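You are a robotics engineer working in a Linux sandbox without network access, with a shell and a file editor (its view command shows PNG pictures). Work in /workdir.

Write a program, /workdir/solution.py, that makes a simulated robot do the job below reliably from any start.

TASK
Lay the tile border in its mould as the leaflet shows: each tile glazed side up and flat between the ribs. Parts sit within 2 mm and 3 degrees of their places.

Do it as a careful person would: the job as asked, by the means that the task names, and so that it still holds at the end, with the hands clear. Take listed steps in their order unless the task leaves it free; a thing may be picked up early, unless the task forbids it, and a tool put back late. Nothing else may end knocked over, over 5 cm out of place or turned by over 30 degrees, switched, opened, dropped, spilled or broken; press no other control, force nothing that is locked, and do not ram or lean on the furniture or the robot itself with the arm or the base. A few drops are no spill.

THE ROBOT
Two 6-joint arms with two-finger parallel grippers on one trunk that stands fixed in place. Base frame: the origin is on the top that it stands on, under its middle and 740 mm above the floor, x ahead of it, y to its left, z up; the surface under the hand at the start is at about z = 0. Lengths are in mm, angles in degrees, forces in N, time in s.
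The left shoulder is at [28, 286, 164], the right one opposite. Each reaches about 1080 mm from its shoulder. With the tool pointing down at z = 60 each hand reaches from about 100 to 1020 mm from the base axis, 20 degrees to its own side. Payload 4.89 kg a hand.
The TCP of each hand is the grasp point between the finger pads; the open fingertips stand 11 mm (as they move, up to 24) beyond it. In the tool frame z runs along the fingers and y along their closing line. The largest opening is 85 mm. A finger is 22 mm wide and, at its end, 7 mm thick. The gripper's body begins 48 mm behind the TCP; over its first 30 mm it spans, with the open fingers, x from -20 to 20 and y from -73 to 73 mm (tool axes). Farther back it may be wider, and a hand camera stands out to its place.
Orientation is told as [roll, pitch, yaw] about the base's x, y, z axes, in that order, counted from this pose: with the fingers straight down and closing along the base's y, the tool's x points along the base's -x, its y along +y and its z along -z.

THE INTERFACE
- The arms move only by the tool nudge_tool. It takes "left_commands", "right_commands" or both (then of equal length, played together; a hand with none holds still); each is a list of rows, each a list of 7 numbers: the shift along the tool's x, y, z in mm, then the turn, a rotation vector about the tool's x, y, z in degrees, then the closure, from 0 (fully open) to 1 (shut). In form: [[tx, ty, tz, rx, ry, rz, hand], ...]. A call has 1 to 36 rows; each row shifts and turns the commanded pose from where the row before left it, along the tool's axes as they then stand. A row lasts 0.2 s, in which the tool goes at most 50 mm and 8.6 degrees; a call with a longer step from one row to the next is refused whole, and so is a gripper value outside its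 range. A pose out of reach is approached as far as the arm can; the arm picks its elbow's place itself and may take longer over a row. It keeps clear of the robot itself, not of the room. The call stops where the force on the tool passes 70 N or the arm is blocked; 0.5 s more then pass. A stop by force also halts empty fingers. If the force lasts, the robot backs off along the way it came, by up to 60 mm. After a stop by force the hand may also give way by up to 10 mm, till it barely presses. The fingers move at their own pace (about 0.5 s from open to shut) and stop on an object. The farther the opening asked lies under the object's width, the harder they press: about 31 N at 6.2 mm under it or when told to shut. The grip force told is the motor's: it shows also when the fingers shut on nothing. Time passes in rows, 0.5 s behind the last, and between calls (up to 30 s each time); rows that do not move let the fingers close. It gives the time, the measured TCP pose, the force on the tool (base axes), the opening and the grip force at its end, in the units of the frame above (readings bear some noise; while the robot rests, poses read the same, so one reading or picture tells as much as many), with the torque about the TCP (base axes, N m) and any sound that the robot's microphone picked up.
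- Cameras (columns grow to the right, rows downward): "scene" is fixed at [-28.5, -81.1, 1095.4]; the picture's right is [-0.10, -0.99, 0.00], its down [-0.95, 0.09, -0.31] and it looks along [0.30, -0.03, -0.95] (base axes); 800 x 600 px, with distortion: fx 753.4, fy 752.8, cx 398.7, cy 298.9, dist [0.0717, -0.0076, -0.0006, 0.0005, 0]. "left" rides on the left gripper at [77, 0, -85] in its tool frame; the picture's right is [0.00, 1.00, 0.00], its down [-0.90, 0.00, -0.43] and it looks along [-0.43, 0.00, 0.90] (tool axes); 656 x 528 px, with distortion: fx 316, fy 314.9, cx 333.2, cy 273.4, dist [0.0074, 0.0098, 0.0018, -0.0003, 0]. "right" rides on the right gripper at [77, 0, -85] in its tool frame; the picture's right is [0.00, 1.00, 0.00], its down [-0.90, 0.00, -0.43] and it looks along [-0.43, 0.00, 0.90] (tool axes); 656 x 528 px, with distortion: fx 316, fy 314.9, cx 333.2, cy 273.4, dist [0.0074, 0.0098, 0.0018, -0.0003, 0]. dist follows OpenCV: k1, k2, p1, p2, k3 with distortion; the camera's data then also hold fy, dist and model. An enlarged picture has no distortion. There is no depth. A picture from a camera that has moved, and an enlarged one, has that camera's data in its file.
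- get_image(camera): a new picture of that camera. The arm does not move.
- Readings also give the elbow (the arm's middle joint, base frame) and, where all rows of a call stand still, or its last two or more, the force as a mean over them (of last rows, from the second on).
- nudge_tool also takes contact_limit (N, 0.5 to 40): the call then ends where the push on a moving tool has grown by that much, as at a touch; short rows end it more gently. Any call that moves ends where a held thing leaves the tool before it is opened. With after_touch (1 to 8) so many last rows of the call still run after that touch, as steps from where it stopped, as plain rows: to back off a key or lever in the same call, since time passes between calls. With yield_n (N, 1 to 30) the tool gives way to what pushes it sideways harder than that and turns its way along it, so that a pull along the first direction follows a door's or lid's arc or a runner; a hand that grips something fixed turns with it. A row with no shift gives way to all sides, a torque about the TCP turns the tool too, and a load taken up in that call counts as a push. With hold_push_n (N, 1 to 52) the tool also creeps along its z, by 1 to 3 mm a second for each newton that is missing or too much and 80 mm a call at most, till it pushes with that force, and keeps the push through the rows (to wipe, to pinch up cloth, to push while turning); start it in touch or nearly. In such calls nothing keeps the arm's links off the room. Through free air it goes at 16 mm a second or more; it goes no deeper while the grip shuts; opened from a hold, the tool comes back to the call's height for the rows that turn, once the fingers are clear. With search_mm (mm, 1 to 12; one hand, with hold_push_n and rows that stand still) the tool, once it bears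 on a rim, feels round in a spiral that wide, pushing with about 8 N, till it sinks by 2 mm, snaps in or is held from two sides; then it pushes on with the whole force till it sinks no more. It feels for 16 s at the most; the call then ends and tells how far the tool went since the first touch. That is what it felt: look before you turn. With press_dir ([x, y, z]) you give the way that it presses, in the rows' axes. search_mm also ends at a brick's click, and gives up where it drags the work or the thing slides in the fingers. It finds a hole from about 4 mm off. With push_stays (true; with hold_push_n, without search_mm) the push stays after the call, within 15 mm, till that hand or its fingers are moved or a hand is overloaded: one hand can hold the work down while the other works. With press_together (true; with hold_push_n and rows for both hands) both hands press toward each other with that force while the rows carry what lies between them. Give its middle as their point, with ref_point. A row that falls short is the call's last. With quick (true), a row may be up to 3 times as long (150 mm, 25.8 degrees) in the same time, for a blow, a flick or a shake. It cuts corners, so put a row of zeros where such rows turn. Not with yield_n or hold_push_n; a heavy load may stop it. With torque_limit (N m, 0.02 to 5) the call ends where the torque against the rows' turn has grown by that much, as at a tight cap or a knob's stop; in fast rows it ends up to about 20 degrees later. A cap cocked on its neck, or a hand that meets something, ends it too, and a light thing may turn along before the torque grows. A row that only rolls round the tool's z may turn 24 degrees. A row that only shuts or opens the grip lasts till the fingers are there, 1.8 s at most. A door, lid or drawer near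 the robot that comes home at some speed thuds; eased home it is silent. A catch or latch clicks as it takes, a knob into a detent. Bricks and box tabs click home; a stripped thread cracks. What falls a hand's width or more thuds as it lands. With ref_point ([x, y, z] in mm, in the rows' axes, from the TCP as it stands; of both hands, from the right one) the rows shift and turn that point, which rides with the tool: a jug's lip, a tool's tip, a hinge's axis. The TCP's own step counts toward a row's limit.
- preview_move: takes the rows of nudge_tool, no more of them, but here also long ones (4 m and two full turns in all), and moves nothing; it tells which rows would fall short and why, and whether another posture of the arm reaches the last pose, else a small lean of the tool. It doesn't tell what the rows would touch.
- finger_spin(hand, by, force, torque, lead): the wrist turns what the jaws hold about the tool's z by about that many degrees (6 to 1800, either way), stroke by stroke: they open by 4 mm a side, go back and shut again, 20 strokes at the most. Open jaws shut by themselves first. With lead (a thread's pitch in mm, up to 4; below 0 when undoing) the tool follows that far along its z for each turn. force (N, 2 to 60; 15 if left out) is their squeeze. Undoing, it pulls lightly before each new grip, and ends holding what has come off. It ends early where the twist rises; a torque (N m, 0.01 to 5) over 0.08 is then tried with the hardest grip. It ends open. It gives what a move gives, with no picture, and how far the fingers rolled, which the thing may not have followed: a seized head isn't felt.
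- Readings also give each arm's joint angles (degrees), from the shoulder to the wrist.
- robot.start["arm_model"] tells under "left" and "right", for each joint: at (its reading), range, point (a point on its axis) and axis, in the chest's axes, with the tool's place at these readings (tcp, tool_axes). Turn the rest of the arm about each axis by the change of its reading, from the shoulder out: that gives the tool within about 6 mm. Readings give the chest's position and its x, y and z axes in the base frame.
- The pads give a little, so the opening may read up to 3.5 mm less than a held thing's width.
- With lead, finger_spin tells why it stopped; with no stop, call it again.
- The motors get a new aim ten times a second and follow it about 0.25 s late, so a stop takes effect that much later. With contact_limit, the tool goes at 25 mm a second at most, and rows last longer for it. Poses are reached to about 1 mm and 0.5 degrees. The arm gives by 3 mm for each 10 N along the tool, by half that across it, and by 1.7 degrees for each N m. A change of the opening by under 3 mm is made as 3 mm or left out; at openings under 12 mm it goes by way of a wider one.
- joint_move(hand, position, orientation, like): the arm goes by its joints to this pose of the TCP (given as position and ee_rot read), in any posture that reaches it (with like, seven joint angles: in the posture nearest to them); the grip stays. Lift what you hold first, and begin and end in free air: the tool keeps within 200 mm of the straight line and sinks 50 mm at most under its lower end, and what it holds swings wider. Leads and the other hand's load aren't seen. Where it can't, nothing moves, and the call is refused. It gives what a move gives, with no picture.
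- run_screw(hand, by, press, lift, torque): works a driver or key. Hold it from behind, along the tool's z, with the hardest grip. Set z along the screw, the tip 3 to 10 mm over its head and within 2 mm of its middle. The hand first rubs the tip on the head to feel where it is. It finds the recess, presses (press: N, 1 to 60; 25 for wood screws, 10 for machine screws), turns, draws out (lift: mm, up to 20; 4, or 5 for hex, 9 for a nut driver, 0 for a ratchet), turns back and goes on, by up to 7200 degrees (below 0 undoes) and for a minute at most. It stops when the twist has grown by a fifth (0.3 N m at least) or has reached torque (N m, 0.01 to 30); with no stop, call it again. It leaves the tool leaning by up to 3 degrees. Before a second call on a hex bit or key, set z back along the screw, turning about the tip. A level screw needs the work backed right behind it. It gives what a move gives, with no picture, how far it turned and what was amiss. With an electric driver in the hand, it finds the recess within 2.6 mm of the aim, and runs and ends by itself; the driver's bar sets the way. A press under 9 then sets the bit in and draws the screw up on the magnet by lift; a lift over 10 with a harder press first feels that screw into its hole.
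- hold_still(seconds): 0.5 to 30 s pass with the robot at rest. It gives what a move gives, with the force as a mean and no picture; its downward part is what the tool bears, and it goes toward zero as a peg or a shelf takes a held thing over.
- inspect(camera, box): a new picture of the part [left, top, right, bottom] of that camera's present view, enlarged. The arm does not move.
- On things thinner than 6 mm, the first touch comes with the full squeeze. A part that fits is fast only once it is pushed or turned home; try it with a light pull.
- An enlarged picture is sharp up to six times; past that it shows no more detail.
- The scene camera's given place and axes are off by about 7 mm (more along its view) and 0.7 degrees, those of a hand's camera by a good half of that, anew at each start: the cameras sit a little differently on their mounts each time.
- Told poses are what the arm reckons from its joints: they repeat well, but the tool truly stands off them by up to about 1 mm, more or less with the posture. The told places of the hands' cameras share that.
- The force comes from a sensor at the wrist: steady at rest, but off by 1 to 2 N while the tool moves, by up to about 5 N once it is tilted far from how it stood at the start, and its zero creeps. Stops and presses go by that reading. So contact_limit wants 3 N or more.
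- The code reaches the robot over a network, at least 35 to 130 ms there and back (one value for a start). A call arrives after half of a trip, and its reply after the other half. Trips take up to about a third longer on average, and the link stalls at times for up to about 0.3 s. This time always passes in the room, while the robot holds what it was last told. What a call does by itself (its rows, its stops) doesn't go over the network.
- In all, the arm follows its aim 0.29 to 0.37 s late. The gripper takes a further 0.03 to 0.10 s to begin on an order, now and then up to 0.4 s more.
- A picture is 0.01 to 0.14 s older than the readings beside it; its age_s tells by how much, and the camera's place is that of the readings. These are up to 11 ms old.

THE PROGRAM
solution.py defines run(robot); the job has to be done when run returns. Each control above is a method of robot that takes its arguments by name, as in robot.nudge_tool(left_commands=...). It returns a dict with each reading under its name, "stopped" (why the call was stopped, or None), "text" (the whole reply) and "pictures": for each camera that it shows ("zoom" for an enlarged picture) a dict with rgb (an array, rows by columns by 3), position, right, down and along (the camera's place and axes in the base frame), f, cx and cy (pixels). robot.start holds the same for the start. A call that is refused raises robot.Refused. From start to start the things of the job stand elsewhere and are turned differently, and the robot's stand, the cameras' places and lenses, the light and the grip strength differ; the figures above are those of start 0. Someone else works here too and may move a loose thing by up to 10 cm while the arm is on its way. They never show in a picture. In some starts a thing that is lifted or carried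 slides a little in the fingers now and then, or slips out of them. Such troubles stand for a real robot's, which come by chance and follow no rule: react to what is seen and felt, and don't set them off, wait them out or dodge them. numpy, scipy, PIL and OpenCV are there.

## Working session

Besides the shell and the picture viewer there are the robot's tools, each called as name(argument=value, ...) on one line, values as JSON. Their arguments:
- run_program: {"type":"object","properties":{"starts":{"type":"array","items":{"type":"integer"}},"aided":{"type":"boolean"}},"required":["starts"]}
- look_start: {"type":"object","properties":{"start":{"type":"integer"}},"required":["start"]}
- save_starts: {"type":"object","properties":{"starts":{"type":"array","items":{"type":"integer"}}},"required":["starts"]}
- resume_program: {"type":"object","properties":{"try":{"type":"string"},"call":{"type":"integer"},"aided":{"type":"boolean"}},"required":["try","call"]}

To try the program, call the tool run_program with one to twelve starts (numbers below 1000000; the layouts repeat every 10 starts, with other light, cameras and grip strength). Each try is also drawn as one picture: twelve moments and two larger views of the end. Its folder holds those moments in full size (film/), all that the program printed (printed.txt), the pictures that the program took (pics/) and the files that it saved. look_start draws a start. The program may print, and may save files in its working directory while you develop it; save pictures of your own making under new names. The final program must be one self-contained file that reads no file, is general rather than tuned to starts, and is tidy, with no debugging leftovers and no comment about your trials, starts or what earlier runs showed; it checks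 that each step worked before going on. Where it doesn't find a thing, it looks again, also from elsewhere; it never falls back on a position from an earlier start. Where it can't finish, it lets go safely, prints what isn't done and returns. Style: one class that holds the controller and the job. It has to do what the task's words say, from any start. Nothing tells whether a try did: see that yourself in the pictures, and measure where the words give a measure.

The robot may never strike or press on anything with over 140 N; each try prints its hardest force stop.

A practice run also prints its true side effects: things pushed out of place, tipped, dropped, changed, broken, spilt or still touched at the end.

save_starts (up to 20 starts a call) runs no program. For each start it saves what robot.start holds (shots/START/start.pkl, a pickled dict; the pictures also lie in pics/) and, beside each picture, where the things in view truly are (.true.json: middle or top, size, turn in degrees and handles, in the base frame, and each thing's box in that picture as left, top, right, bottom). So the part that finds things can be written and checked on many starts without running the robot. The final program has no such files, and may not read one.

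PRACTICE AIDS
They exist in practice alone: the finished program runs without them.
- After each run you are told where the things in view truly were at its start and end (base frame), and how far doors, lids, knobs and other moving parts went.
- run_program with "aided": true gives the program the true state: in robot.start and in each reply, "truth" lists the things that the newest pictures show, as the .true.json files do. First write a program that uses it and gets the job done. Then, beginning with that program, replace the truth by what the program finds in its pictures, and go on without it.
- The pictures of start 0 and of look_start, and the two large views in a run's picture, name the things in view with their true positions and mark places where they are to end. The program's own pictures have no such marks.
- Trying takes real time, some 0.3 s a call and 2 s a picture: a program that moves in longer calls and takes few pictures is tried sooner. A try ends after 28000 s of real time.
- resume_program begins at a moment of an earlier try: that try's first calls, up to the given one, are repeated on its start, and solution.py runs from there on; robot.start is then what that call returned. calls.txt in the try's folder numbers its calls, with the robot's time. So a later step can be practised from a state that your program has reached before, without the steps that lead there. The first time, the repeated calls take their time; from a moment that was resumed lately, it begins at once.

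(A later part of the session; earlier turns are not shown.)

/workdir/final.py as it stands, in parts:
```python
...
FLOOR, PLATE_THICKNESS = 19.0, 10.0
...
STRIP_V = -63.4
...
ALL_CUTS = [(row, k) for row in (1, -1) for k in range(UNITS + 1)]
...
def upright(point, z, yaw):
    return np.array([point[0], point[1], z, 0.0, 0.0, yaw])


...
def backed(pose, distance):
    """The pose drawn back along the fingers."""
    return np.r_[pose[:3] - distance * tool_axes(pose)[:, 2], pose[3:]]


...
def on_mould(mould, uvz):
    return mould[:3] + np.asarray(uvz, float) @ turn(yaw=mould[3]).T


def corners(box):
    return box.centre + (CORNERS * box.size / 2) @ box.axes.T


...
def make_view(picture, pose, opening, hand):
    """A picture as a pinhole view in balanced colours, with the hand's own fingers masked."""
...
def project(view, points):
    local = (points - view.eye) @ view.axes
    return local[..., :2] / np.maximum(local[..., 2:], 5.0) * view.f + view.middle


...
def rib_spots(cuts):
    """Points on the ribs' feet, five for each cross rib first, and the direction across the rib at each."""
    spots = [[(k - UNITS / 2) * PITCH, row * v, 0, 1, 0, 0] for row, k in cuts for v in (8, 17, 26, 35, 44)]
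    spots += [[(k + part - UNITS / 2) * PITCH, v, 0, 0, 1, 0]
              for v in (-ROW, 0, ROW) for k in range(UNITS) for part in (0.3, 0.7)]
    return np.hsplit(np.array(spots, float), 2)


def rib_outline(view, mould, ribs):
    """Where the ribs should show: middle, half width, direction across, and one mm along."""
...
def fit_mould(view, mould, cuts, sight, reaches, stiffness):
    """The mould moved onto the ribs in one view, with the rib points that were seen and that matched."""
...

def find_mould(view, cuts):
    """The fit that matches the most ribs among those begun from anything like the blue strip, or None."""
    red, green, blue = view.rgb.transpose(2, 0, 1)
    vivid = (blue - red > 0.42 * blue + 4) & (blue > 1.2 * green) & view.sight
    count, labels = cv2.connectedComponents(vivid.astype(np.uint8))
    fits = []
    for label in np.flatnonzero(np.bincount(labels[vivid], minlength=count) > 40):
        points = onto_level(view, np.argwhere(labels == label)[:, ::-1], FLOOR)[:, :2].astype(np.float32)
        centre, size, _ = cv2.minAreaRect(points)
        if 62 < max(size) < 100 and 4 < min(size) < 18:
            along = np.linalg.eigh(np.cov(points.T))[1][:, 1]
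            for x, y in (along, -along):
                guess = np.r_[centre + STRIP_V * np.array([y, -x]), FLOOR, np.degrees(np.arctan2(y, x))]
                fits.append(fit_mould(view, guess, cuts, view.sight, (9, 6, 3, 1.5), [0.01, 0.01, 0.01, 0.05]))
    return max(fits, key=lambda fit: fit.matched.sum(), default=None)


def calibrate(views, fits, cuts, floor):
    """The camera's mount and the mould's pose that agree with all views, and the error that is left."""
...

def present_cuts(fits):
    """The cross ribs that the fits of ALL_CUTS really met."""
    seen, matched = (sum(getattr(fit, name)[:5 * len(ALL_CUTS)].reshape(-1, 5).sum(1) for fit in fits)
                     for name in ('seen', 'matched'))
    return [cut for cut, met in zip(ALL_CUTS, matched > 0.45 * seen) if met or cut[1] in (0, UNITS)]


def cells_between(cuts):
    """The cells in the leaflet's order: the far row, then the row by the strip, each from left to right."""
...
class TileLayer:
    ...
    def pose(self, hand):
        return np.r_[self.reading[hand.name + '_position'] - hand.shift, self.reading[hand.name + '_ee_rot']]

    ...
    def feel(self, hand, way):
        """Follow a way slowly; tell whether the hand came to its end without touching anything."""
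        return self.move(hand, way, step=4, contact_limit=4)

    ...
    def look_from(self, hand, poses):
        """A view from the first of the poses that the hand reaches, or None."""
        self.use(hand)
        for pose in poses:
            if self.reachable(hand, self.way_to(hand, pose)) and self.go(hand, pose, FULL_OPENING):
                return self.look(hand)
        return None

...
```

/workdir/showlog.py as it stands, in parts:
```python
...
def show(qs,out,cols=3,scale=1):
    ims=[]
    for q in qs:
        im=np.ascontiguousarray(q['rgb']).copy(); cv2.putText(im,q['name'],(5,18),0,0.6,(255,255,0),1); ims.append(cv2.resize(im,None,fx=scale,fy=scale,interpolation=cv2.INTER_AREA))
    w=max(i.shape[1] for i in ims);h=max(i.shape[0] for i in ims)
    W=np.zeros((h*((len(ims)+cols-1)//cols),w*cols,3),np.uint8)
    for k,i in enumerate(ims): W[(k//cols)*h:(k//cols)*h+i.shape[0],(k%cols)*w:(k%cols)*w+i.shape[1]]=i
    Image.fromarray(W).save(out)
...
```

```bash
cd /workdir && sed -n 520,1090p final.py
```

```text
    def __init__(self, robot):
        self.robot, self.reading = robot, robot.start
        self.hands = [Record(name=name, side=side, opening=FULL_OPENING, shift=np.zeros(3), mount=np.zeros(6),
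                             gains=np.ones(3), calibrated=False, jaw_offsets=[], holding=False,
                             base=np.add(robot.start['chest position'], robot.start['arm_model'][name]['point'][0]))
                      for name, side in (('right', -1), ('left', 1))]
        for hand in self.hands:
            hand.aim = self.pose(hand)
        self.active = None
        self.mould, self.cuts, self.cells = None, ALL_CUTS, []
        self.loose, self.mat = [], None
        self.rng = np.random.default_rng(0)

    # ------------------------------------------------------------ moving

    def pose(self, hand):
        return np.r_[self.reading[hand.name + '_position'] - hand.shift, self.reading[hand.name + '_ee_rot']]

    def gap(self, hand):
        return self.reading[hand.name + '_opening']

    def rows(self, hand, way, step, swing):
        """The rows that lead from the hand's present aim through the poses of a way."""
        rows = []
        for start, goal in zip([hand.aim] + way, way):
            change = goal - start
            count = int(np.ceil(max(1, np.linalg.norm(change[:3]) / step, abs(change[3:]).sum() / swing)))
            poses = np.linspace(start, goal, count + 1)
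            for a, b in zip(poses, poses[1:]):
                back = tool_axes(a).T
                twist = Rotation.from_matrix(back @ tool_axes(b)).as_rotvec(degrees=True)
                rows.append(np.r_[back @ (b - a)[:3], twist, 1 - hand.opening / FULL_OPENING].tolist())
        return rows

    def reachable(self, hand, way):
        try:
            reply = self.robot.preview_move(**{hand.name + '_commands': self.rows(hand, way, 150, 45)})
        except self.robot.Refused:
            return False
        return 'every row is in reach' in reply['text']

    def move(self, hand, way, opening=None, step=40, **options):
        """Follow a way of poses; tell whether the hand came to its end without a stop."""
        if opening is not None:
            hand.opening = min(opening, FULL_OPENING)
        rows = self.rows(hand, way, step, 8)
        for first in range(0, len(rows), 36):
            self.reading = self.robot.nudge_tool(**{hand.name + '_commands': rows[first:first + 36]}, **options)
            if self.reading['stopped']:
                break
        error = self.pose(hand) - way[-1]
        # Rows add up from the commanded pose, which no reading tells: small errors are mostly tracking noise.
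        hand.aim = self.pose(hand) - (0 if self.reading['stopped'] else np.clip(0.6 * error, -0.35, 0.35))
        return not self.reading['stopped'] and np.linalg.norm(error[:3]) < 2.5

    def set_jaws(self, hand, opening):
        self.move(hand, [hand.aim], opening)

    def feel(self, hand, way):
        """Follow a way slowly; tell whether the hand came to its end without touching anything."""
        return self.move(hand, way, step=4, contact_limit=4)

    def way_to(self, hand, goal, height=TRAVEL_HEIGHT):
        """Up, across and down to a goal; the hand turns only well clear of its arm's base."""
        def clear(pose):
            outward = pose[:2] - hand.base[:2]
            return np.r_[hand.base[:2] + outward * max(1, 265 / np.linalg.norm(outward)), pose[2:]]

        start, end = (at_height(pose, max(pose[2], height)) for pose in (hand.aim, goal))
        way = [hand.aim]
        for pose in (start, clear(start), clear(end), end, goal):
            if abs(pose - way[-1]).max() > 0.01:
                way.append(pose)
        return way[1:] or way

    def go(self, hand, goal, opening=None):
        self.move(hand, self.way_to(hand, goal), opening)
        return np.linalg.norm((self.pose(hand) - goal)[:3]) < 2.5 or self.move(hand, self.way_to(hand, goal))

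    def park(self, hand):
        self.move(hand, self.way_to(hand, upright([400, hand.side * 330], 330, 0), 150))

    def use(self, hand):
        """Clear the way for one hand by parking the other."""
        if self.active not in (None, hand):
            self.park(self.active)
        self.active = hand

    def hands_by_nearness(self, point):
        return sorted(self.hands, key=lambda hand: -hand.side * (point[1] - self.mould[1] / 2))

    # ------------------------------------------------------------ looking

    def look(self, hand, box=None):
        if box is None:
            picture = self.robot.get_image(camera=hand.name)['pictures'][hand.name]
        else:
            picture = self.robot.inspect(camera=hand.name, box=box)['pictures']['zoom']
        return make_view(picture, self.pose(hand), self.gap(hand), hand)

    def look_from(self, hand, poses):
        """A view from the first of the poses that the hand reaches, or None."""
        self.use(hand)
        for pose in poses:
            if self.reachable(hand, self.way_to(hand, pose)) and self.go(hand, pose, FULL_OPENING):
                return self.look(hand)
        return None

    def look_around(self, hand, point, distance):
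        """Views of a point from three sides."""
        target, twist = np.r_[point[:2], FLOOR], self.rng.uniform(-12, 12)
        views = [self.look_from(hand, [gaze(target, distance, lean, yaw + twist) for lean in leans])
                 for yaw, leans in ((90, (-15, 0, 15, 30)), (0, (5, 20, 35)), (-90, (-15, 0, 15, 30)))]
        return [view for view in views if view]

    # ------------------------------------------------------------ what is where

    def in_cell(self, cell):
        """The tile of a cell as it lies once laid."""
        return Record(centre=on_mould(self.mould, [cell.u, cell.v, THICKNESS / 2]), axes=turn(yaw=self.mould[3]),
                      size=cell.size, glaze=cell.glaze)

    def laid(self):
        return [self.in_cell(cell) for cell in self.cells if cell.laid]

    def plate(self):
        return Record(centre=on_mould(self.mould, [*PLATE.mean(0), -PLATE_THICKNESS]), axes=turn(yaw=self.mould[3]),
                      size=np.r_[np.ptp(PLATE, axis=0), 2 * PLATE_THICKNESS])

    def obstacles(self, but=None):
        ribs = Record(centre=self.mould[:3], axes=turn(yaw=self.mould[3]),
                      size=np.array([UNITS * PITCH + 2, 2 * ROW + 2, 2 * RIB_HEIGHT]))
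        return [self.plate(), ribs] + self.laid() + [tile for tile in self.loose if tile is not but]

    def missing(self):
        """The kinds of tile that the empty cells want and that aren't known to lie anywhere."""
        wanted = [kind(cell) for cell in self.cells if not cell.laid]
        for tile in self.loose:
            if kind(tile) in wanted:
                wanted.remove(kind(tile))
        return wanted

    def forget(self, tile):
        self.loose = [other for other in self.loose if other is not tile]

    def sight_mould(self, hand):
        """Search the table for the mould."""
        for x, y in ((330, 60), (330, -150), (330, 270), (450, 0), (400, 400), (400, -300)):
            view = self.look_from(hand, [np.array([x, hand.side * y, 330, 0, 10, 0])])
            fit = view and find_mould(view, self.cuts)
            laid = sum(cell.laid for cell in self.cells) / max(len(self.cells), 1)
            if fit and fit.share > 0.5 - 0.35 * laid:
                return np.r_[fit.mould[:2], FLOOR, fit.mould[3]]
        return None

    def calibrate_hand(self, hand, mould):
        """Find how the hand's camera sits, and the mould as this hand meets it, by views and a touch."""
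        hand.mount, hand.shift, hand.gains, hand.calibrated = np.zeros(6), np.zeros(3), np.ones(3), False
        hand.aim = self.pose(hand)
        across = wrap(mould[3] + 90, 180) + 90
        views, fits = [], []
        for u, z, yaw in ((0, 170, -90), (0, 100, -180), (0, 100, 0), (-80, 80, 0), (80, 80, 0)):
            view = self.look_from(hand, [upright(on_mould(mould, [u, 0, 0]), z, across + yaw)])
            fit = view and find_mould(view, ALL_CUTS)
            if fit and fit.share > 0.5:
                views.append(view)
                fits.append(fit)
        if len(views) < 3 or np.ptp([view.pose[5] for view in views]) < 80:
            return False
        cuts = present_cuts(fits)
        cells = cells_between(cuts)
        _, mould, error = calibrate(views, fits, cuts, FLOOR)
        if error > 0.35 or max(cell.size[0] for cell in cells) > LENGTH:
            return False

        wide = min(cells, key=lambda cell: abs(cell.u) - 10 * cell.size[0])
        spot = upright(on_mould(mould, [wide.u, wide.v, 0]), FLOOR + tip_reach(PRESS_OPENING), across)
        self.go(hand, backed(spot, 25), PRESS_OPENING)
        floor = self.touch(hand, backed(spot, -25))
        self.move(hand, [at_height(hand.aim, TRAVEL_HEIGHT)])
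        if floor is None:
            return False
        for view in views:
            set_mount(view, np.zeros(6))
        hand.mount, mould, _ = calibrate(views, fits, cuts, floor)

        middles = on_mould(mould, [[cell.u, cell.v, 0] for cell in cells])
        tint = np.median([rgb / rgb[1] for view in views for rgb in sample(view.rgb * view.sight[..., None], project(view, middles))
                          if rgb[1] > 5], 0)
        if self.mould is None:
            self.mould, self.cuts, self.cells = np.r_[mould[:2], FLOOR, mould[3]], cuts, cells
        hand.gains, hand.shift, hand.calibrated = FLOOR_TINT / tint, (mould - self.mould)[:3], True
        hand.shift[:2] *= np.linalg.norm(hand.shift[:2]) < 4
        hand.aim[:3] -= hand.shift
        self.mould[:2] = mould[:2] - hand.shift[:2]
        return True

    def touch(self, hand, deepest):
        """Press the fingertips lightly on what is below, and give its height, or None."""
        if self.feel(hand, [deepest]):
            return None
        self.move(hand, [hand.aim] * 5, hold_push_n=6)
        return self.pose(hand)[2] - tip_reach(self.gap(hand))

    def read_leaflet(self):
        """Give each cell its glaze from the leaflet's picture of the finished border."""
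        for y, x in ((430, 390), (260, 390), (590, 380), (60, 390), (350, 330), (510, 330)):
            for hand in self.hands:
                view = self.look_from(hand, [np.array([x, hand.side * y, 315, 0, lean, 0]) for lean in (-25, -15)])
                sure, glazes = read_pattern(view, self.cells) if view else (0, [])
                if sure > 0.5:
                    for cell, glaze in zip(self.cells, glazes):
                        cell.glaze = glaze
                    return True
        return False

    def scan(self, hand, point, distance, any_pose):
        """Look at the place around a point for tiles that are missing."""
        views = self.look_around(hand, point, distance)
        if len(views) > 1:
            self.loose += find_tiles(views, self.missing(), point[:2], (0.6 * distance, 0.7 * distance),
                                     self.laid() + self.loose, [self.plate()], any_pose)

    def survey(self, hand, any_pose=False):
        """Look over the hand's side of the mould."""
        self.scan(hand, self.mould[:2] + [15, hand.side * 215], 330, any_pose)

    def search(self, point=None):
        """Look for the missing tiles: first about a point, then farther and farther around the mould."""
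        places = [] if point is None else [(point[:2], 220), (point[:2], 300)]
        places += [(self.mould[:2] + offset, 300) for offset in ([0, 0], [0, 230], [0, -230], [130, 150], [130, -150],
                                                                 [40, 380], [40, -380])]
        for place, distance in places:
            if self.missing():
                self.scan(self.hands_by_nearness(place)[0], place, distance, True)

    def free_spots(self, tile):
        """Places on the mat to set a tile down, the roomy and near ones first."""
        low, high = self.mat.min(0), self.mat.max(0)
        spots = np.array([[x, y, MAT + THICKNESS / 2] for x in np.arange(low[0], high[0], 8) for y in np.arange(low[1], high[1], 8)
                          if cv2.pointPolygonTest(self.mat, (float(x), float(y)), True) > 12])
        room = clearance(spots, self.obstacles(tile))
        merit = np.minimum(room, 52) - 0.06 * np.linalg.norm(spots - tile.centre, axis=1)
        merit -= sum(np.maximum(285 - np.linalg.norm(spots[:, :2] - hand.base[:2], axis=1), 0) for hand in self.hands)
        chosen = []
        for spot in spots[np.argsort(-merit)]:
            if len(chosen) < 6 and all(apart(spot, other) > 25 for other in chosen):
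                chosen.append(spot)
        return chosen

    # ------------------------------------------------------------ planning grips

    def has_room(self, pose, grip, obstacles, ground):
        """Whether the hand can come in open, along its fingers, and shut at this pose."""
        wide = hand_outline(grip.opening)
        local = np.vstack([hand_outline(grip.width), hand_outline((grip.width + grip.opening) / 2)]
                          + [wide - back * UP for back in (0, 8, 16, 30)])
        points = pose[:3] + local @ tool_axes(pose).T
        return points[:, 2].min() > ground + 1.2 and clearance(points, obstacles).min() > 1.0

    def grip_pose(self, tile, grip):
        return pose_of(tile.centre + tile.axes @ grip.offset, tile.axes @ grip.axes)

    def strain(self, hand, pose):
        """How awkward a pose is: the wrist near the arm's base, the camera turned far round."""
        wrist = apart(backed(pose, WRIST_LENGTH), hand.base)
        return 3 * max(WRIST_NEAREST + 8 - wrist, 0) + 0.04 * abs(pose[5] - 70) + 0.5 * max(abs(pose[5]) - 115, 0)

    def grips(self, hand, tile):
        """The grips for which there is room, each as deep as it can be. A square one can lay the tile."""
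        obstacles = [box for box in self.obstacles(tile) if apart(box.centre, tile.centre) < 300]
        ground = min(MAT, corners(tile)[:, 2].min() + 0.5)
        grips = []
        for axis, sign in itertools.product((1, 0), (1, -1)):
            closing, width = sign * tile.axes[:, axis], tile.size[axis]
            if abs(closing[2]) > 0.7:
                continue
            plumb = closing * closing[2] - UP
            plumb /= np.linalg.norm(plumb)
            ways = [Rotation.from_rotvec(lean * closing, degrees=True).apply(plumb) for lean in (15, -15, 25, -25, 35, -35, 50, -50)]
            for way in ways + ([] if tilt(tile) < 3 else [plumb]) + ([-tile.axes[:, 2]] if tilt(tile) < 55 else []):
                axes = np.stack([np.cross(closing, way), closing, way], 1)
                aligned = way @ tile.axes[:, 2] < -0.9999
                for depth, aside, play in itertools.product((3, 2, 1, 0, -1, -2), (0, 6, -6), (17, 9)):
                    grip = Record(axes=tile.axes.T @ axes, width=width, opening=width + play, depth=depth,
                                  offset=tile.axes.T @ axes @ [aside, 0, depth - tip_reach(width)],
                                  square=aligned and width == LENGTH and aside == 0 and depth >= 0)
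                    pose = self.grip_pose(tile, grip)
                    if self.has_room(pose, grip, obstacles, ground):
                        grip.cost = (self.strain(hand, pose) + 0.3 * np.degrees(np.arccos(-way[2])) + 3 * (3 - depth)
                                     + abs(aside) + 3 * (play < 17) + 4 * (width < LENGTH) - 40 * grip.square)
                        grips.append(grip)
                        break
        return sorted(grips, key=lambda grip: grip.cost)

    def can_work_at(self, hand, pose):
        """Whether the hand reaches a pose from above with something to spare."""
        inward = hand.base[:2] - pose[:2]
        spare = pose + np.r_[7 * inward / np.linalg.norm(inward), -4, 0, 0, 0]
        return (apart(backed(pose, WRIST_LENGTH), hand.base) > WRIST_NEAREST - 15
                and self.reachable(hand, self.way_to(hand, backed(pose, STANDOFF)) + [pose, spare]))

    def laying_yaw(self, hand, cell):
        """The yaw at which the hand reaches a cell, best with its camera over the empty cells, or None."""
        for yaw in (wrap(self.mould[3] + 180), wrap(self.mould[3])):
            if self.can_work_at(hand, upright(self.in_cell(cell).centre, LAID_TOP + 14, yaw)):
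                return yaw
        return None

    def landing(self, hand, tile, grip):
        """Where a tile in this grip can be set down flat, or at least a quarter turn nearer to flat."""
        faces = [np.eye(3)]
        if tilt(tile) > 120:
            faces += [Rotation.from_rotvec(quarter * grip.axes[:, 1], degrees=True).as_matrix() for quarter in (90, -90)]
        obstacles, now, options = self.obstacles(tile), self.grip_pose(tile, grip), []
        for face, spot, twist in itertools.product(faces, self.free_spots(tile), (0, 45, -45, 90, -90)):
            axes = turn(yaw=wrap(now[5] + twist) - pose_of(spot, face @ grip.axes)[5]) @ face
            rest = Record(centre=np.r_[spot[:2], MAT + abs(axes[2]) @ tile.size / 2], axes=axes, size=tile.size, glaze=tile.glaze)
            pose = self.grip_pose(rest, grip)
            if (tool_axes(pose)[2, 2] < -0.4 and clearance(corners(rest), obstacles).min() > 4
                    and self.has_room(pose, grip, obstacles, MAT - 3)):
                options.append((self.strain(hand, pose) + 0.3 * len(options) + 0.03 * abs(twist), pose, rest))
        options.sort(key=lambda option: option[0])
        return next(((pose, rest) for _, pose, rest in options[:6] if self.can_work_at(hand, pose)), None)

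    # ------------------------------------------------------------ handling tiles

    def refind(self, tile, point=None):
        """Give up what was known of a tile's place and look for it."""
        self.forget(tile)
        self.search(tile.centre if point is None else point)

    def let_go(self, hand, opening):
        self.set_jaws(hand, opening)
        hand.holding = False

    def pick(self, hand, tile, grip):
        """Check a tile from close by and grip it. Give where its middle is in the tool's frame, or None."""
        if not self.go(hand, backed(self.grip_pose(tile, grip), STANDOFF), grip.opening):
            return None
        view = self.look(hand, CLOSE_UP)
        same = [corners(other) for other in self.laid() if other.glaze == tile.glaze]
        colour = view.glaze[tile.glaze] * np.where(cover(view, same) & ~cover(view, [corners(tile)]), 0.3, 1).astype(np.float32)
        fit = fit_tile([view], [colour], tile, (8, 8, 0, 0, 0, 10))
        if fit.edge < 0.33 or fit.score < 0.55 or apart(fit.centre, tile.centre) > 5:
            self.refind(tile)
            return None
        tile.centre, tile.axes = fit.centre, fit.axes
        pose = self.grip_pose(tile, grip)
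        self.move(hand, [backed(pose, 30)])
        self.feel(hand, [backed(pose, 8)]) and self.feel(hand, [pose])
        if np.linalg.norm((self.pose(hand) - pose)[:3]) < 2.5:
            self.set_jaws(hand, grip.width - 9)
            hand.holding = abs(self.gap(hand) - grip.width) < 3
            if hand.holding:
                self.forget(tile)
                now = self.pose(hand)
                return (tile.centre - now[:3]) @ tool_axes(now) * [1, 0, 1]
            self.let_go(hand, grip.opening)
        self.move(hand, [backed(hand.aim, STANDOFF)])
        self.refind(tile)
        return None

    def carry(self, hand, tile, grip, goal, over):
        """Carry the held tile low, just clear of all else, to above a goal; look for it if it slips out."""
        level = max([CARRY_LEVEL] + [corners(other)[:, 2].max() + 7 for other in self.loose])
        start = hand.aim
        lifted = at_height(start, start[2] + max(level - corners(tile)[:, 2].min(), 15))
        above = at_height(goal, goal[2] + level - over)
        if tilt(tile) > 10:
            lifted[2] += 8
        self.move(hand, [lifted] + self.way_to(Record(aim=lifted, base=hand.base), above, 0), step=30)
        if self.gap(hand) > grip.width - 4:
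            return True
        hand.holding = False
        here = self.pose(hand)[:2]
        self.search(here + (start[:2] - here) * min(1, 45 / max(apart(start, here), 1)))
        return False

    def set_down(self, hand, tile, grip, pose, rest):
        if self.carry(hand, tile, grip, pose, MAT):
            self.feel(hand, [at_height(pose, pose[2] - 12)])
            self.let_go(hand, grip.opening)
            self.move(hand, [backed(hand.aim, STANDOFF)])
            self.loose.append(rest)

    def shift(self, tile):
        """Move a tile that can't be laid from where it lies to a free spot; tell whether that could be tried."""
        for hand in self.hands_by_nearness(tile.centre):
            self.use(hand)
            for grip in self.grips(hand, tile)[:20]:
                landing = self.can_work_at(hand, self.grip_pose(tile, grip)) and self.landing(hand, tile, grip)
                if landing:
                    if self.pick(hand, tile, grip) is not None:
                        self.set_down(hand, tile, grip, *landing)
                    return True
        return False

    def track_mould(self, view, held=()):
        """Bring the mould's pose up to date from a near view; tell whether it is still about there."""
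        sight = view.sight & ~cover(view, [corners(tile) for tile in self.laid() + self.loose + list(held)], 2)
        fit = fit_mould(view, self.mould, self.cuts, sight, (4, 2, 1.2), [0.5, 0.5, 3, 3])
        if fit.matched.sum() >= 6 and fit.share > 0.5:
            self.mould = np.r_[fit.mould[:2], FLOOR, fit.mould[3]]
        return fit.seen.sum() < 10 or fit.share > 0.35

    def see_held(self, hand, view, tile, offset):
        """The held tile as the view shows it, or None if it doesn't sit squarely in the jaws any more."""
        axes = tool_axes(view.pose)
        held = Record(centre=view.pose[:3] + axes @ offset, axes=axes @ DOWN, size=tile.size, glaze=tile.glaze)
        whole = Record(**{**vars(view), 'sight': view.frame, 'slopes': {}})
        fit = fit_tile([whole], [view.glaze[tile.glaze]], held, (8, 8, 8, 0, 0, 0))
        forward, sideways, down = (fit.centre - held.centre) @ axes
        # The depth is poorly seen, so a shift forward counts as the slide down that would look the same.
        slide = down + forward * (offset[2] - CAMERA[2]) / CAMERA[0]
        if fit.edge < 0.35 or fit.colour < 0.2 or not -4.5 < slide < 9:
            return None
        if fit.colour > 0.75 and abs(sideways) < 2:
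            hand.jaw_offsets.append(sideways)
        held.centre = held.centre + axes @ [0, np.median(hand.jaw_offsets or [0]), max(slide, 0)]
        return held

    def lay(self, hand, tile, grip, cell, yaw):
        """Take a tile with a square grip and put it into its cell."""
        offset = self.pick(hand, tile, grip)
        if offset is None:
            return
        home = self.in_cell(cell)
        if not self.carry(hand, tile, grip, upright(home.centre, home.centre[2] + offset[2], yaw), FLOOR):
            return
        view = self.look(hand)
        held = self.see_held(hand, view, tile, offset)
        in_place = held is None or self.track_mould(view, [held])
        if held is None or not in_place:
            self.set_down(hand, tile, grip, *(self.landing(hand, tile, grip) or (self.grip_pose(tile, grip), tile)))
            if not in_place:
                self.refind_mould(hand)
            return
        home = self.in_cell(cell)
        pose = upright(view.pose[:3] + home.centre - held.centre, home.centre[2] + offset[2],
                       yaw + wrap(self.mould[3] - yaw, 180))
        self.feel(hand, [backed(pose, 14), backed(pose, 11)]) and self.feel(hand, [backed(pose, -2)])
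        self.let_go(hand, LENGTH + 8)
        self.seat(hand, cell, home, pose[5])

    def refind_mould(self, hand):
        mould = self.sight_mould(hand)
        if mould is not None:
            self.mould = mould

    def seat(self, hand, cell, tile, yaw):
        """Press a tile home, sliding it there from where it lies and rubbing it in if it rests on a rib."""
        home = self.in_cell(cell)
        top = corners(tile)[:, 2].max() + tip_reach(PRESS_OPENING)
        over = upright(tile.centre, top + 8, yaw + wrap(heading(tile) - self.mould[3], 90 if cell.size[0] == LENGTH else 180))
        self.move(hand, self.way_to(hand, over, top + 8 if apart(hand.aim, over) < 5 else TRAVEL_HEIGHT))
        self.set_jaws(hand, PRESS_OPENING)
        height = self.touch(hand, at_height(over, LAID_TOP + tip_reach(PRESS_OPENING) - 5))
        for radius in (3, 5):
            if height is None or height < LAID_TOP + 1.3:
                break
            middle = upright(home.centre, hand.aim[2], yaw)
            rub = [middle + np.r_[turn(yaw=yaw + angle)[:, 0] * radius, 0, 0, 0] for angle in (0, 180, 90, 270, 45, 225, 135, 315)]
            self.move(hand, [middle] + rub + [middle] * 3, step=3.5, hold_push_n=5)
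            height = self.pose(hand)[2] - tip_reach(PRESS_OPENING)
        self.move(hand, [backed(hand.aim, 10)])
        self.go(hand, upright(home.centre, TRAVEL_HEIGHT, yaw), 66)
        cell.laid = height is not None and abs(height - LAID_TOP) < 1.3 and glaze_share(self.look(hand, CLOSE_UP), home) > 0.5
        if not cell.laid:
            self.search(home.centre)

    def try_cell(self, cell):
        """One step toward filling a cell: lay its tile, or bring it to where it can be laid from."""
        home = self.in_cell(cell)
        tiles = [tile for tile in self.loose if kind(tile) == kind(cell)]
        if not tiles:
            self.search()
            return
        # A tile that is in the way on the mould goes first, then the one that is easiest to reach.
        tile = min(tiles, key=lambda tile: (clearance(corners(tile), [self.plate()]).min() > 10 and tile.centre[2] < FLOOR,
                                            -min(apart(tile.centre, hand.base) for hand in self.hands)))
        off = apart(tile.centre, home.centre)
        for hand in self.hands_by_nearness(tile.centre):
            self.use(hand)
            yaw = self.laying_yaw(hand, cell)
            if yaw is None:
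                continue
            if off < 6 and tile.centre[2] < LAID_TOP and abs(wrap(heading(tile) - self.mould[3], 90)) < 8 and tilt(tile) < 14:
                self.forget(tile)
                return self.seat(hand, cell, tile, yaw)
            for grip in self.grips(hand, tile):
                if grip.square and self.can_work_at(hand, self.grip_pose(tile, grip)):
                    return self.lay(hand, tile, grip, cell, yaw)
            if self.shift(tile):
                return
            if off < 45:
                self.forget(tile)
                return self.seat(hand, cell, tile, yaw)
        self.refind(tile)

    def check_border(self):
        """Look at the whole border; a cell that doesn't show its tile counts as empty again."""
        views = self.look_around(self.active, self.mould, 260)
        for cell in self.cells:
            if cell.laid and views:
                cell.laid = max(glaze_share(view, self.in_cell(cell)) for view in views) > 0.5

    # ------------------------------------------------------------ the whole job

    def prepare(self):
        """Learn the mould, the pattern and the kit; give what stands in the way, if anything."""
        for hand in self.hands:
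            self.move(hand, self.way_to(hand, upright([400, hand.side * 330], 330, 0), 340))
        for hand in self.hands:
            for _ in range(3):
                mould = self.mould if self.mould is not None else self.sight_mould(hand)
                if mould is not None and self.calibrate_hand(hand, mould):
                    break
            else:
                return 'the mould was not found'
            if hand is self.hands[0]:
                continue
        if not self.read_leaflet():
            return 'the leaflet could not be read'
        for hand in self.hands:
            self.survey(hand)
        self.search()
        outlines = np.vstack([corners(box)[:, :2] for box in [self.plate()] + self.loose])
        self.mat = cv2.convexHull(outlines.astype(np.float32))[:, 0]
        return None

    def work(self):
        trouble = self.prepare()
        if trouble:
            return trouble
        for _ in range(3):
            for cell in self.cells:
                for _ in range(8):
                    if not cell.laid:
                        self.try_cell(cell)
            self.check_border()
            if all(cell.laid for cell in self.cells):
                return None
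        return 'some tiles could not be laid'

    def finish(self, trouble):
        """Set down what is still held, take the hands away and tell what isn't done."""
        for hand in self.hands:
            if hand.holding:
                self.feel(hand, [at_height(hand.aim, MAT + 15)])
                self.let_go(hand, self.gap(hand) + 10)
        if self.active:
            self.park(self.active)
        if trouble:
            print('Not done:', trouble)
        for cell in self.cells:
            if not cell.laid:
                print(f'Not laid: the {cell.glaze or "unknown"} tile at u = {cell.u:.0f} mm, v = {cell.v:.0f} mm')


def run(robot):
    layer = TileLayer(robot)
    try:
        trouble = layer.work()
    except robot.Refused as refusal:
        trouble = f'a call was refused ({refusal})'
    layer.finish(trouble)
```

```bash
cd /workdir && cat dev/suffix.py; cat showlog.py; ls runs/007_start1 runs/007_start1/pics | head -60; cat dev/t4.py | head -60
```

```text
# ======== dev only
import pickle, time, traceback
np.set_printoptions(precision=1, suppress=True, linewidth=200)
_LOG = []; _OUT = []
def say(*a): _OUT.append(' '.join(str(x) for x in a))
def _t(t): return f"{t.glaze}{int(t.size[0])} {t.centre} yaw {heading(t):.1f} tilt {tilt(t):.1f}" + (f" e{t.edge:.2f} c{t.colour:.2f}" if hasattr(t,'edge') else '')
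def _s(x):
    if isinstance(x, Record):
        if hasattr(x, 'side'): return x.name
        if hasattr(x, 'centre') and hasattr(x,'glaze'): return _t(x)
        if hasattr(x, 'u'): return f'cell({x.glaze},{x.u},{x.v})'
        if hasattr(x, 'square'): return f'grip(w{x.width} d{x.depth} op{x.opening} sq{x.square})'
        if hasattr(x, 'share'): return f'fit({x.mould} {x.share:.2f} n{x.seen.sum()})'
        return 'rec'
    if isinstance(x, (list, tuple)): return '[' + ', '.join(_s(y) for y in x) + ']'
    if isinstance(x, np.ndarray) and x.size > 12: return 'arr'
    if isinstance(x, float): return f'{x:.2f}'
    return str(x)
def _trace(name, before=True):
    f = getattr(TileLayer, name)
    def g(self, *a, **k):
        if before: say('>', name, *[_s(x) for x in a], 't', self.reading['time_s'])
        r = f(self, *a, **k)
        if r is not None or not before: say('<', name, _s(r))
        return r
    setattr(TileLayer, name, g)
for _n in 'try_cell pick lay seat shift set_down refind scan calibrate_hand sight_mould read_leaflet check_border'.split(): _trace(_n)
for _n in 'touch carry see_held'.split(): _trace(_n, False)
_move = TileLayer.move
def _m(self, hand, way, opening=None, step=40, **o):
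    r = _move(self, hand, way, opening, step, **o); L = self.reading
    say('   mv', hand.name[0], way[-1], 'err', self.pose(hand) - way[-1], 'op', self.gap(hand), 'F', L[hand.name + '_contact_force'], list(o.values()) or '', (L['stopped'] or '')[30:75])
    return r
TileLayer.move = _m
_mv = make_view
def make_view(picture, pose, opening, hand):
    _LOG.append(dict(picture=dict(picture), pose=pose.copy(), opening=opening, hand=Record(**{k: (v.copy() if hasattr(v, 'copy') else v) for k, v in vars(hand).items()}), line=len(_OUT)))
    say('   pic', len(_LOG) - 1); v = _mv(picture, pose, opening, hand); v.index = len(_LOG) - 1
    return v
_ft = find_tiles
_FINDS = []
def find_tiles(views, *a):
    t = time.time(); _FINDS.append(pickle.dumps(([v.index for v in views], a))); r = _ft(views, *a)
    say('   find', len(_FINDS) - 1, a[0], f'{time.time()-t:.1f}s'); [say('      ', _t(x)) for x in r]
    return r
_fit = fit_tile
def fit_tile(views, colours, guess, *a):
    r = _fit(views, colours, guess, *a)
    if len(views) == 1: say('   fit', _t(r), 'd', r.centre - guess.centre)
    return r
_fm = fit_mould
def fit_mould(view, mould, cuts, sight, reaches, st):
    r = _fm(view, mould, cuts, sight, reaches, st)
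    if reaches[0] < 9: say('   mould', _s(r), 'd', r.mould - mould)
    return r
_cal = calibrate
def calibrate(*a):
    r = _cal(*a); say('   cal', len(a[0]), _s(r)); return r
_gs = glaze_share
def glaze_share(v, t):
    r = _gs(v, t)
    if r < 0.9: say('   share', t.glaze, round(r, 2))
    return r
_run = run
def run(robot):
    t = time.time()
    try: _run(robot)
    except Exception: print(traceback.format_exc()[-1500:])
    finally:
        open('trace.txt', 'w').write('\n'.join(_OUT)); pickle.dump((_LOG, _FINDS), open('log.pkl', 'wb'))
        print('scans', sum(l.startswith('> scan') for l in _OUT), 'seats', sum(l.startswith('> seat') for l in _OUT), 'shifts', sum(l.startswith('> shift') for l in _OUT), 'lost', sum(l.startswith('< carry False') for l in _OUT), 'real', round(time.time() - t))
import sys,pickle,numpy as np,cv2
from PIL import Image
def show(qs,out,cols=3,scale=1):
    ims=[]
    for q in qs:
        im=np.ascontiguousarray(q['rgb']).copy(); cv2.putText(im,q['name'],(5,18),0,0.6,(255,255,0),1); ims.append(cv2.resize(im,None,fx=scale,fy=scale,interpolation=cv2.INTER_AREA))
    w=max(i.shape[1] for i in ims);h=max(i.shape[0] for i in ims)
    W=np.zeros((h*((len(ims)+cols-1)//cols),w*cols,3),np.uint8)
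    for k,i in enumerate(ims): W[(k//cols)*h:(k//cols)*h+i.shape[0],(k%cols)*w:(k%cols)*w+i.shape[1]]=i
    Image.fromarray(W).save(out)
if __name__=='__main__':
    L=pickle.load(open(sys.argv[1]+'/log.pkl','rb'))
    qs=[q for q in L if any(q['name'].startswith(p) for p in sys.argv[3].split(','))]
    if len(sys.argv)>6: qs=eval('qs['+sys.argv[6]+']')
    show(qs,sys.argv[2],int(sys.argv[4]),float(sys.argv[5]))
runs/007_start1:
calls.txt
film
film.png
log.pkl
pics
printed.txt
solution.py
trace.txt

runs/007_start1/pics:
000_left.json
000_left.png
000_right.json
000_right.png
000_scene.json
000_scene.png
006_right.json
006_right.png
009_right.json
009_right.png
013_right.json
013_right.png
017_right.json
017_right.png
020_right.json
020_right.png
023_right.json
023_right.png
027_right.json
027_right.png
030_right.json
030_right.png
034_right.json
034_right.png
038_right.json
038_right.png
041_right.json
041_right.png
044_right.json
044_right.png
048_right.json
048_right.png
051_right.json
051_right.png
055_right.json
055_right.png
059_right.json
059_right.png
062_right.json
062_right.png
065_right.json
065_right.png
import sys; sys.path.insert(0,'dev'); sys.path.insert(0,'.')
from t_cal import *
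import showlog
cal=pickle.load(open('my/cal.pkl','rb')); gains=pickle.load(open('my/gains.pkl','rb'))
def dv(r,q): return develop(mk(q,cal[r,q['hand']][0]),gains[r,q['hand']])
def draw(v,tiles,name='',crop=None):
    im=np.ascontiguousarray((255*(v.rgb/255).clip(0,1)**0.7).astype(np.uint8))
    for t in tiles:
        P=project(v,corners(t))
        for i in range(8):
            for b in (1,2,4):
                if i<i^b and (i|i^b)&1: cv2.line(im,tuple((P[i]*8).astype(int)),tuple((P[i^b]*8).astype(int)),(0,255,255) if i&1 else (255,0,255),1,cv2.LINE_AA,3)
    if crop: 
        c=project(v,tiles[0].centre); im=cv2.getRectSubPix(im,(crop,crop),(float(c[0]),float(c[1])))
    return dict(rgb=im,name=name)
def yawof(t): return np.degrees(np.arctan2(t.axes[1,0],t.axes[0,0]))
if __name__=='__main__':
  out=[];E=[]
  for r in RUNS[1:]:
    L=pickle.load(open(f'runs/{r}/log.pkl','rb'))
    for q in L:
        if not q['name'].startswith(sys.argv[1]+' '): continue
        name=q['name'].split(' ',1)[1]
        T=sorted([t for t in q['truth'] if t['name']==name],key=lambda t:np.linalg.norm(np.subtract(t['centre'],q['tcp'])[:2]))
        if not T: continue
        t=T[0]; v=dv(r,q); gl=name.split()[1]; t0=time.time()
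        g=Record(centre=np.array(t['centre'])+[2,-2,0],axes=turn(yaw=t['yaw']+3),size=np.array(t['size']),glaze=gl)
        f=fit_box([v],[v.glaze[gl]],g,(8,8,0,0,0,10),300)
        m=cal[r,q['hand']][1]; loc=(f.centre-m[:3])@turn(yaw=m[3]); cell=(loc[:2]+6.5)%13-6.5
        e=np.r_[(f.centre-t['centre'])@turn(yaw=q['rot'][2]),yawof(f)-t['yaw']]; e[3]=(e[3]+90)%180-90; E.append(np.r_[e,f.edge,f.colour,cell])
        if abs(e[:2]).max()>1.3 or abs(e[3])>1.3 or f.edge<0.42 or f.colour<0.6: print(r,q['hand'],name,e,round(f.edge,2),round(f.colour,2),round(time.time()-t0,2)); out.append(draw(v,[f],r[4:]+name[:10],300))
  E=np.array(E); print(len(E),E.mean(0),E.std(0),E.min(0),E.max(0),sep='\n')
  if out: showlog.show(out[:18],'my/a.png',6,1)
```

```bash
cd /workdir && cat > dev/ld.py <<'EOF'
import sys, pickle, time; sys.path.insert(0,'.')
import numpy as np, cv2
import final as F
from final import *
import showlog
np.set_printoptions(precision=2, suppress=True, linewidth=200)
def load(run):
    import glob
    p=glob.glob(f'runs/{run}*')[0]
    return pickle.load(open(p+'/log.pkl','rb'))
def vw(q): return make_view(q['picture'],q['pose'],q['opening'],q['hand'])
def draw(v,tiles=(),name='',crop=None,mould=None,cuts=ALL_CUTS,at=None,mask=False):
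    im=np.ascontiguousarray((255*(v.rgb/255).clip(0,1)**0.7).astype(np.uint8))
    if mask: im[~v.sight]//=2
    for t in tiles:
        P=project(v,corners(t))
        for i in range(8):
            for b in (1,2,4):
                if i<i^b and (i|i^b)&1: cv2.line(im,tuple((P[i]*8).astype(int)),tuple((P[i^b]*8).astype(int)),(0,255,255) if i&1 else (255,0,255),1,cv2.LINE_AA,3)
    if mould is not None:
        for p in rib_outline(v,mould,rib_spots(cuts))[0]: cv2.circle(im,tuple((p*8).astype(int)),8,(255,0,0),-1,cv2.LINE_AA,3)
    if crop: 
        c=project(v,tiles[0].centre if at is None else np.array(at,float)); im=cv2.getRectSubPix(im,(crop,crop),(float(c[0]),float(c[1])))
    return dict(rgb=im,name=name)
EOF
cat > dev/a1.py <<'EOF'
from ld import *
L,_=load('007')
out=[]
for i in range(1,6):
    v=vw(L[i]); f=find_mould(v,ALL_CUTS)
    print(i,f and (f.mould,f.share,f.seen.sum()))
    out.append(draw(v,name=str(i),mould=f and f.mould,mask=True))
showlog.show(out,'my/a.png',3,1)
EOF
python dev/a1.py
```

```text
1 (array([253.73,   8.8 ,  15.49, -91.55]), np.float64(0.8470588235294118), np.int64(170))
2 None
3 None
4 (array([253.41,  17.79,  14.45, -91.66]), np.float64(0.8076923076923077), np.int64(104))
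5 None
```

View /workdir/my/a.png

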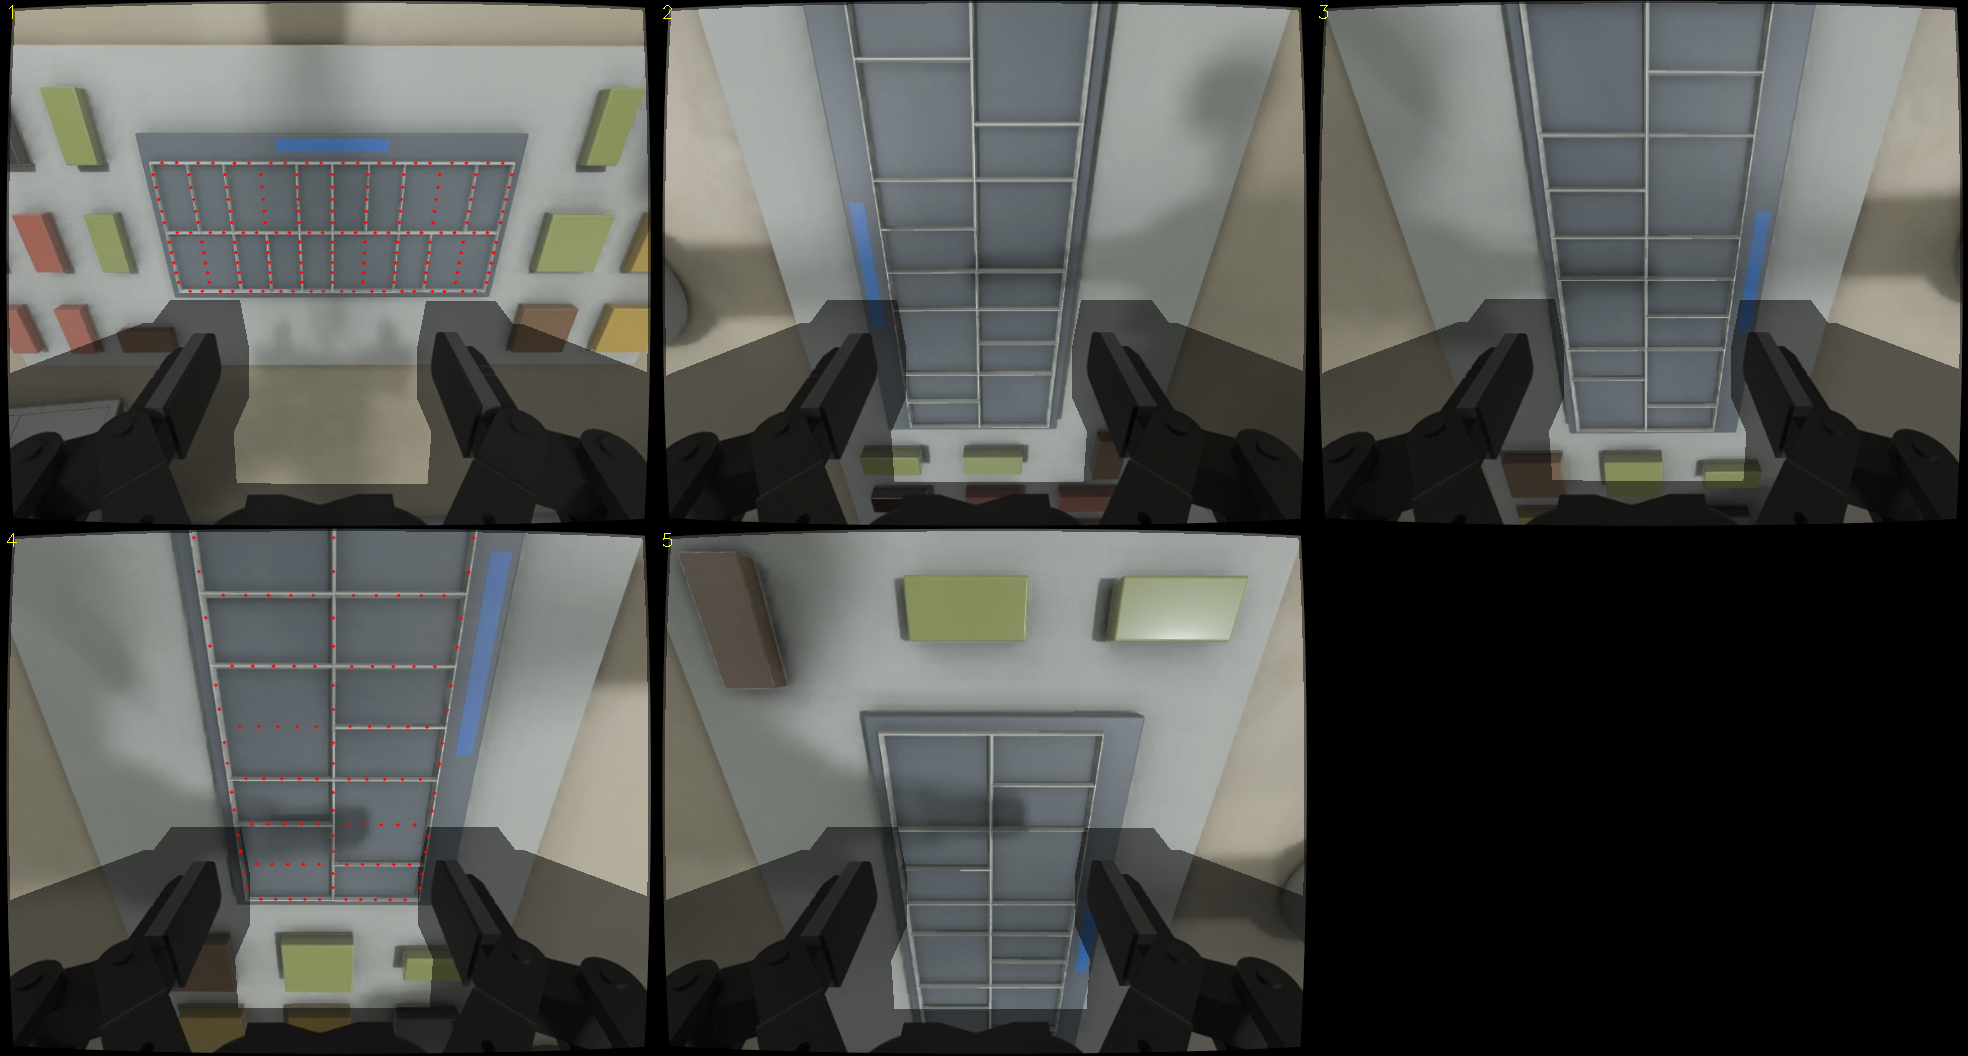

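```bash
cd /workdir && python - <<'EOF'
s=open('final.py').read()
def rep(a,b):
    global s
    assert s.count(a)==1,(s.count(a),a)
    s=s.replace(a,b)
rep('''def find_mould(view, cuts):
    """The fit that matches the most ribs among those begun from anything like the blue strip, or None."""
''','''def match_mould(view, guesses, cuts):
    """The fit that matches the most ribs among those begun from several guesses, or None."""
    fits = [fit_mould(view, guess, cuts, view.sight, (9, 6, 3, 1.5), [0.01, 0.01, 0.01, 0.05]) for guess in guesses]
    return max(fits, key=lambda fit: fit.matched.sum(), default=None)


def find_mould(view, cuts):
    """The best fit among those begun from anything like the blue strip, or None."""
''')
rep('''    fits = []
    for label in''','''    guesses = []
    for label in''')
rep('''            for x, y in (along, -along):
                guess = np.r_[centre + STRIP_V * np.array([y, -x]), FLOOR, np.degrees(np.arctan2(y, x))]
                fits.append(fit_mould(view, guess, cuts, view.sight, (9, 6, 3, 1.5), [0.01, 0.01, 0.01, 0.05]))
    return max(fits, key=lambda fit: fit.matched.sum(), default=None)
''','''            guesses += [np.r_[centre + STRIP_V * np.array([y, -x]), FLOOR, np.degrees(np.arctan2(y, x))]
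                        for x, y in (along, -along)]
    return match_mould(view, guesses, cuts)
''')
rep('''def present_cuts(fits):
    """The cross ribs that the fits of ALL_CUTS really met."""
''','''def present_cuts(views, mould):
    """Those of all possible cross ribs that the views show."""
    fits = [fit_mould(view, mould, ALL_CUTS, view.sight, (1.5,), [1, 1, 1, 3]) for view in views]
''')
rep('''        views, fits = [], []
        for u, z, yaw in ((0, 170, -90), (0, 100, -180), (0, 100, 0), (-80, 80, 0), (80, 80, 0)):
            view = self.look_from(hand, [upright(on_mould(mould, [u, 0, 0]), z, across + yaw)])
            fit = view and find_mould(view, ALL_CUTS)
            if fit and fit.share > 0.5:
                views.append(view)
                fits.append(fit)
        if len(views) < 3 or np.ptp([view.pose[5] for view in views]) < 80:
            return False
        cuts = present_cuts(fits)
        cells = cells_between(cuts)
        _, mould, error = calibrate(views, fits, cuts, FLOOR)
''','''        views = [self.look_from(hand, [upright(mould, 170, across - 90)])]
        fits = [views[0] and find_mould(views[0], self.cuts)]
        if not fits[0] or fits[0].share < 0.5:
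            return False
        mould = fits[0].mould
        cuts = present_cuts(views, mould)
        guesses = [mould + [x, y, 0, 0] for x, y in itertools.product((0, -10, 10), repeat=2)]
        for u, z, yaw in ((0, 100, -180), (0, 100, 0), (-80, 80, 0), (80, 80, 0)):
            view = self.look_from(hand, [upright(on_mould(mould, [u, 0, 0]), z, across + yaw)])
            fit = view and match_mould(view, guesses, cuts)
            if fit and fit.share > 0.6:
                views.append(view)
                fits.append(fit)
        if len(views) < 3:
            return False
        _, mould, error = calibrate(views, fits, cuts, FLOOR)
        cuts = present_cuts(views, mould)
        cells = cells_between(cuts)
''')
rep('''            if hand is self.hands[0]:
                continue
''','')
rep('''        if self.active not in (None, hand):
''','''        if self.active and self.active is not hand:
''')
rep('''        self.feel(hand, [backed(pose, 8)]) and self.feel(hand, [pose])
''','''        self.ease_in(hand, pose, 8)
''')
rep('''        self.feel(hand, [backed(pose, 14), backed(pose, 11)]) and self.feel(hand, [backed(pose, -2)])
''','''        self.ease_in(hand, backed(pose, -2), 16, 13)
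''')
rep('''    def way_to(self, hand''','''    def ease_in(self, hand, pose, *before):
        """Come in along the fingers as far as a touch allows, settling first so far before the pose."""
        if self.feel(hand, [backed(pose, distance) for distance in before]):
            self.feel(hand, [pose])

    def way_to(self, hand''')
open('final.py','w').write(s)
EOF
cat > dev/a1.py <<'EOF'
from ld import *
L,_=load('007')
V=[vw(L[i]) for i in range(1,6)]
f=find_mould(V[0],ALL_CUTS); m=f.mould; cuts=present_cuts(V[:1],m); print(cuts)
G=[m + [x, y, 0, 0] for x, y in itertools.product((0, -10, 10), repeat=2)]
t=time.time()
fits=[f]+[match_mould(v,G,cuts) for v in V[1:]]; print(time.time()-t)
for f in fits: print(f.mould,f.share,f.seen.sum())
r=calibrate(V,fits,cuts,FLOOR);print(r); print(present_cuts(V,r[1])==cuts)
EOF
python dev/a1.py && cat final.py dev/suffix.py > solution.py
```

```text
[(1, 0), (1, 2), (1, 3), (1, 5), (1, 6), (1, 7), (1, 8), (1, 10), (-1, 0), (-1, 1), (-1, 3), (-1, 4), (-1, 5), (-1, 6), (-1, 8), (-1, 9), (-1, 10)]
2.7920124530792236
[253.73   8.8   15.49 -91.55] 0.8470588235294118 170
[246.06   8.54  15.36 -91.6 ] 0.9069767441860465 129
[253.7   17.26  14.73 -91.49] 0.9111111111111111 135
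[253.4   17.78  14.46 -91.67] 0.9438202247191011 89
[252.81  18.63  13.3  -91.44] 0.8 105
(array([ 2.8 , -3.69, -5.53, -0.37,  0.21,  0.38]), array([249.75,  12.94,  19.  , -91.85]), np.float64(0.21908281742880742))
True
```

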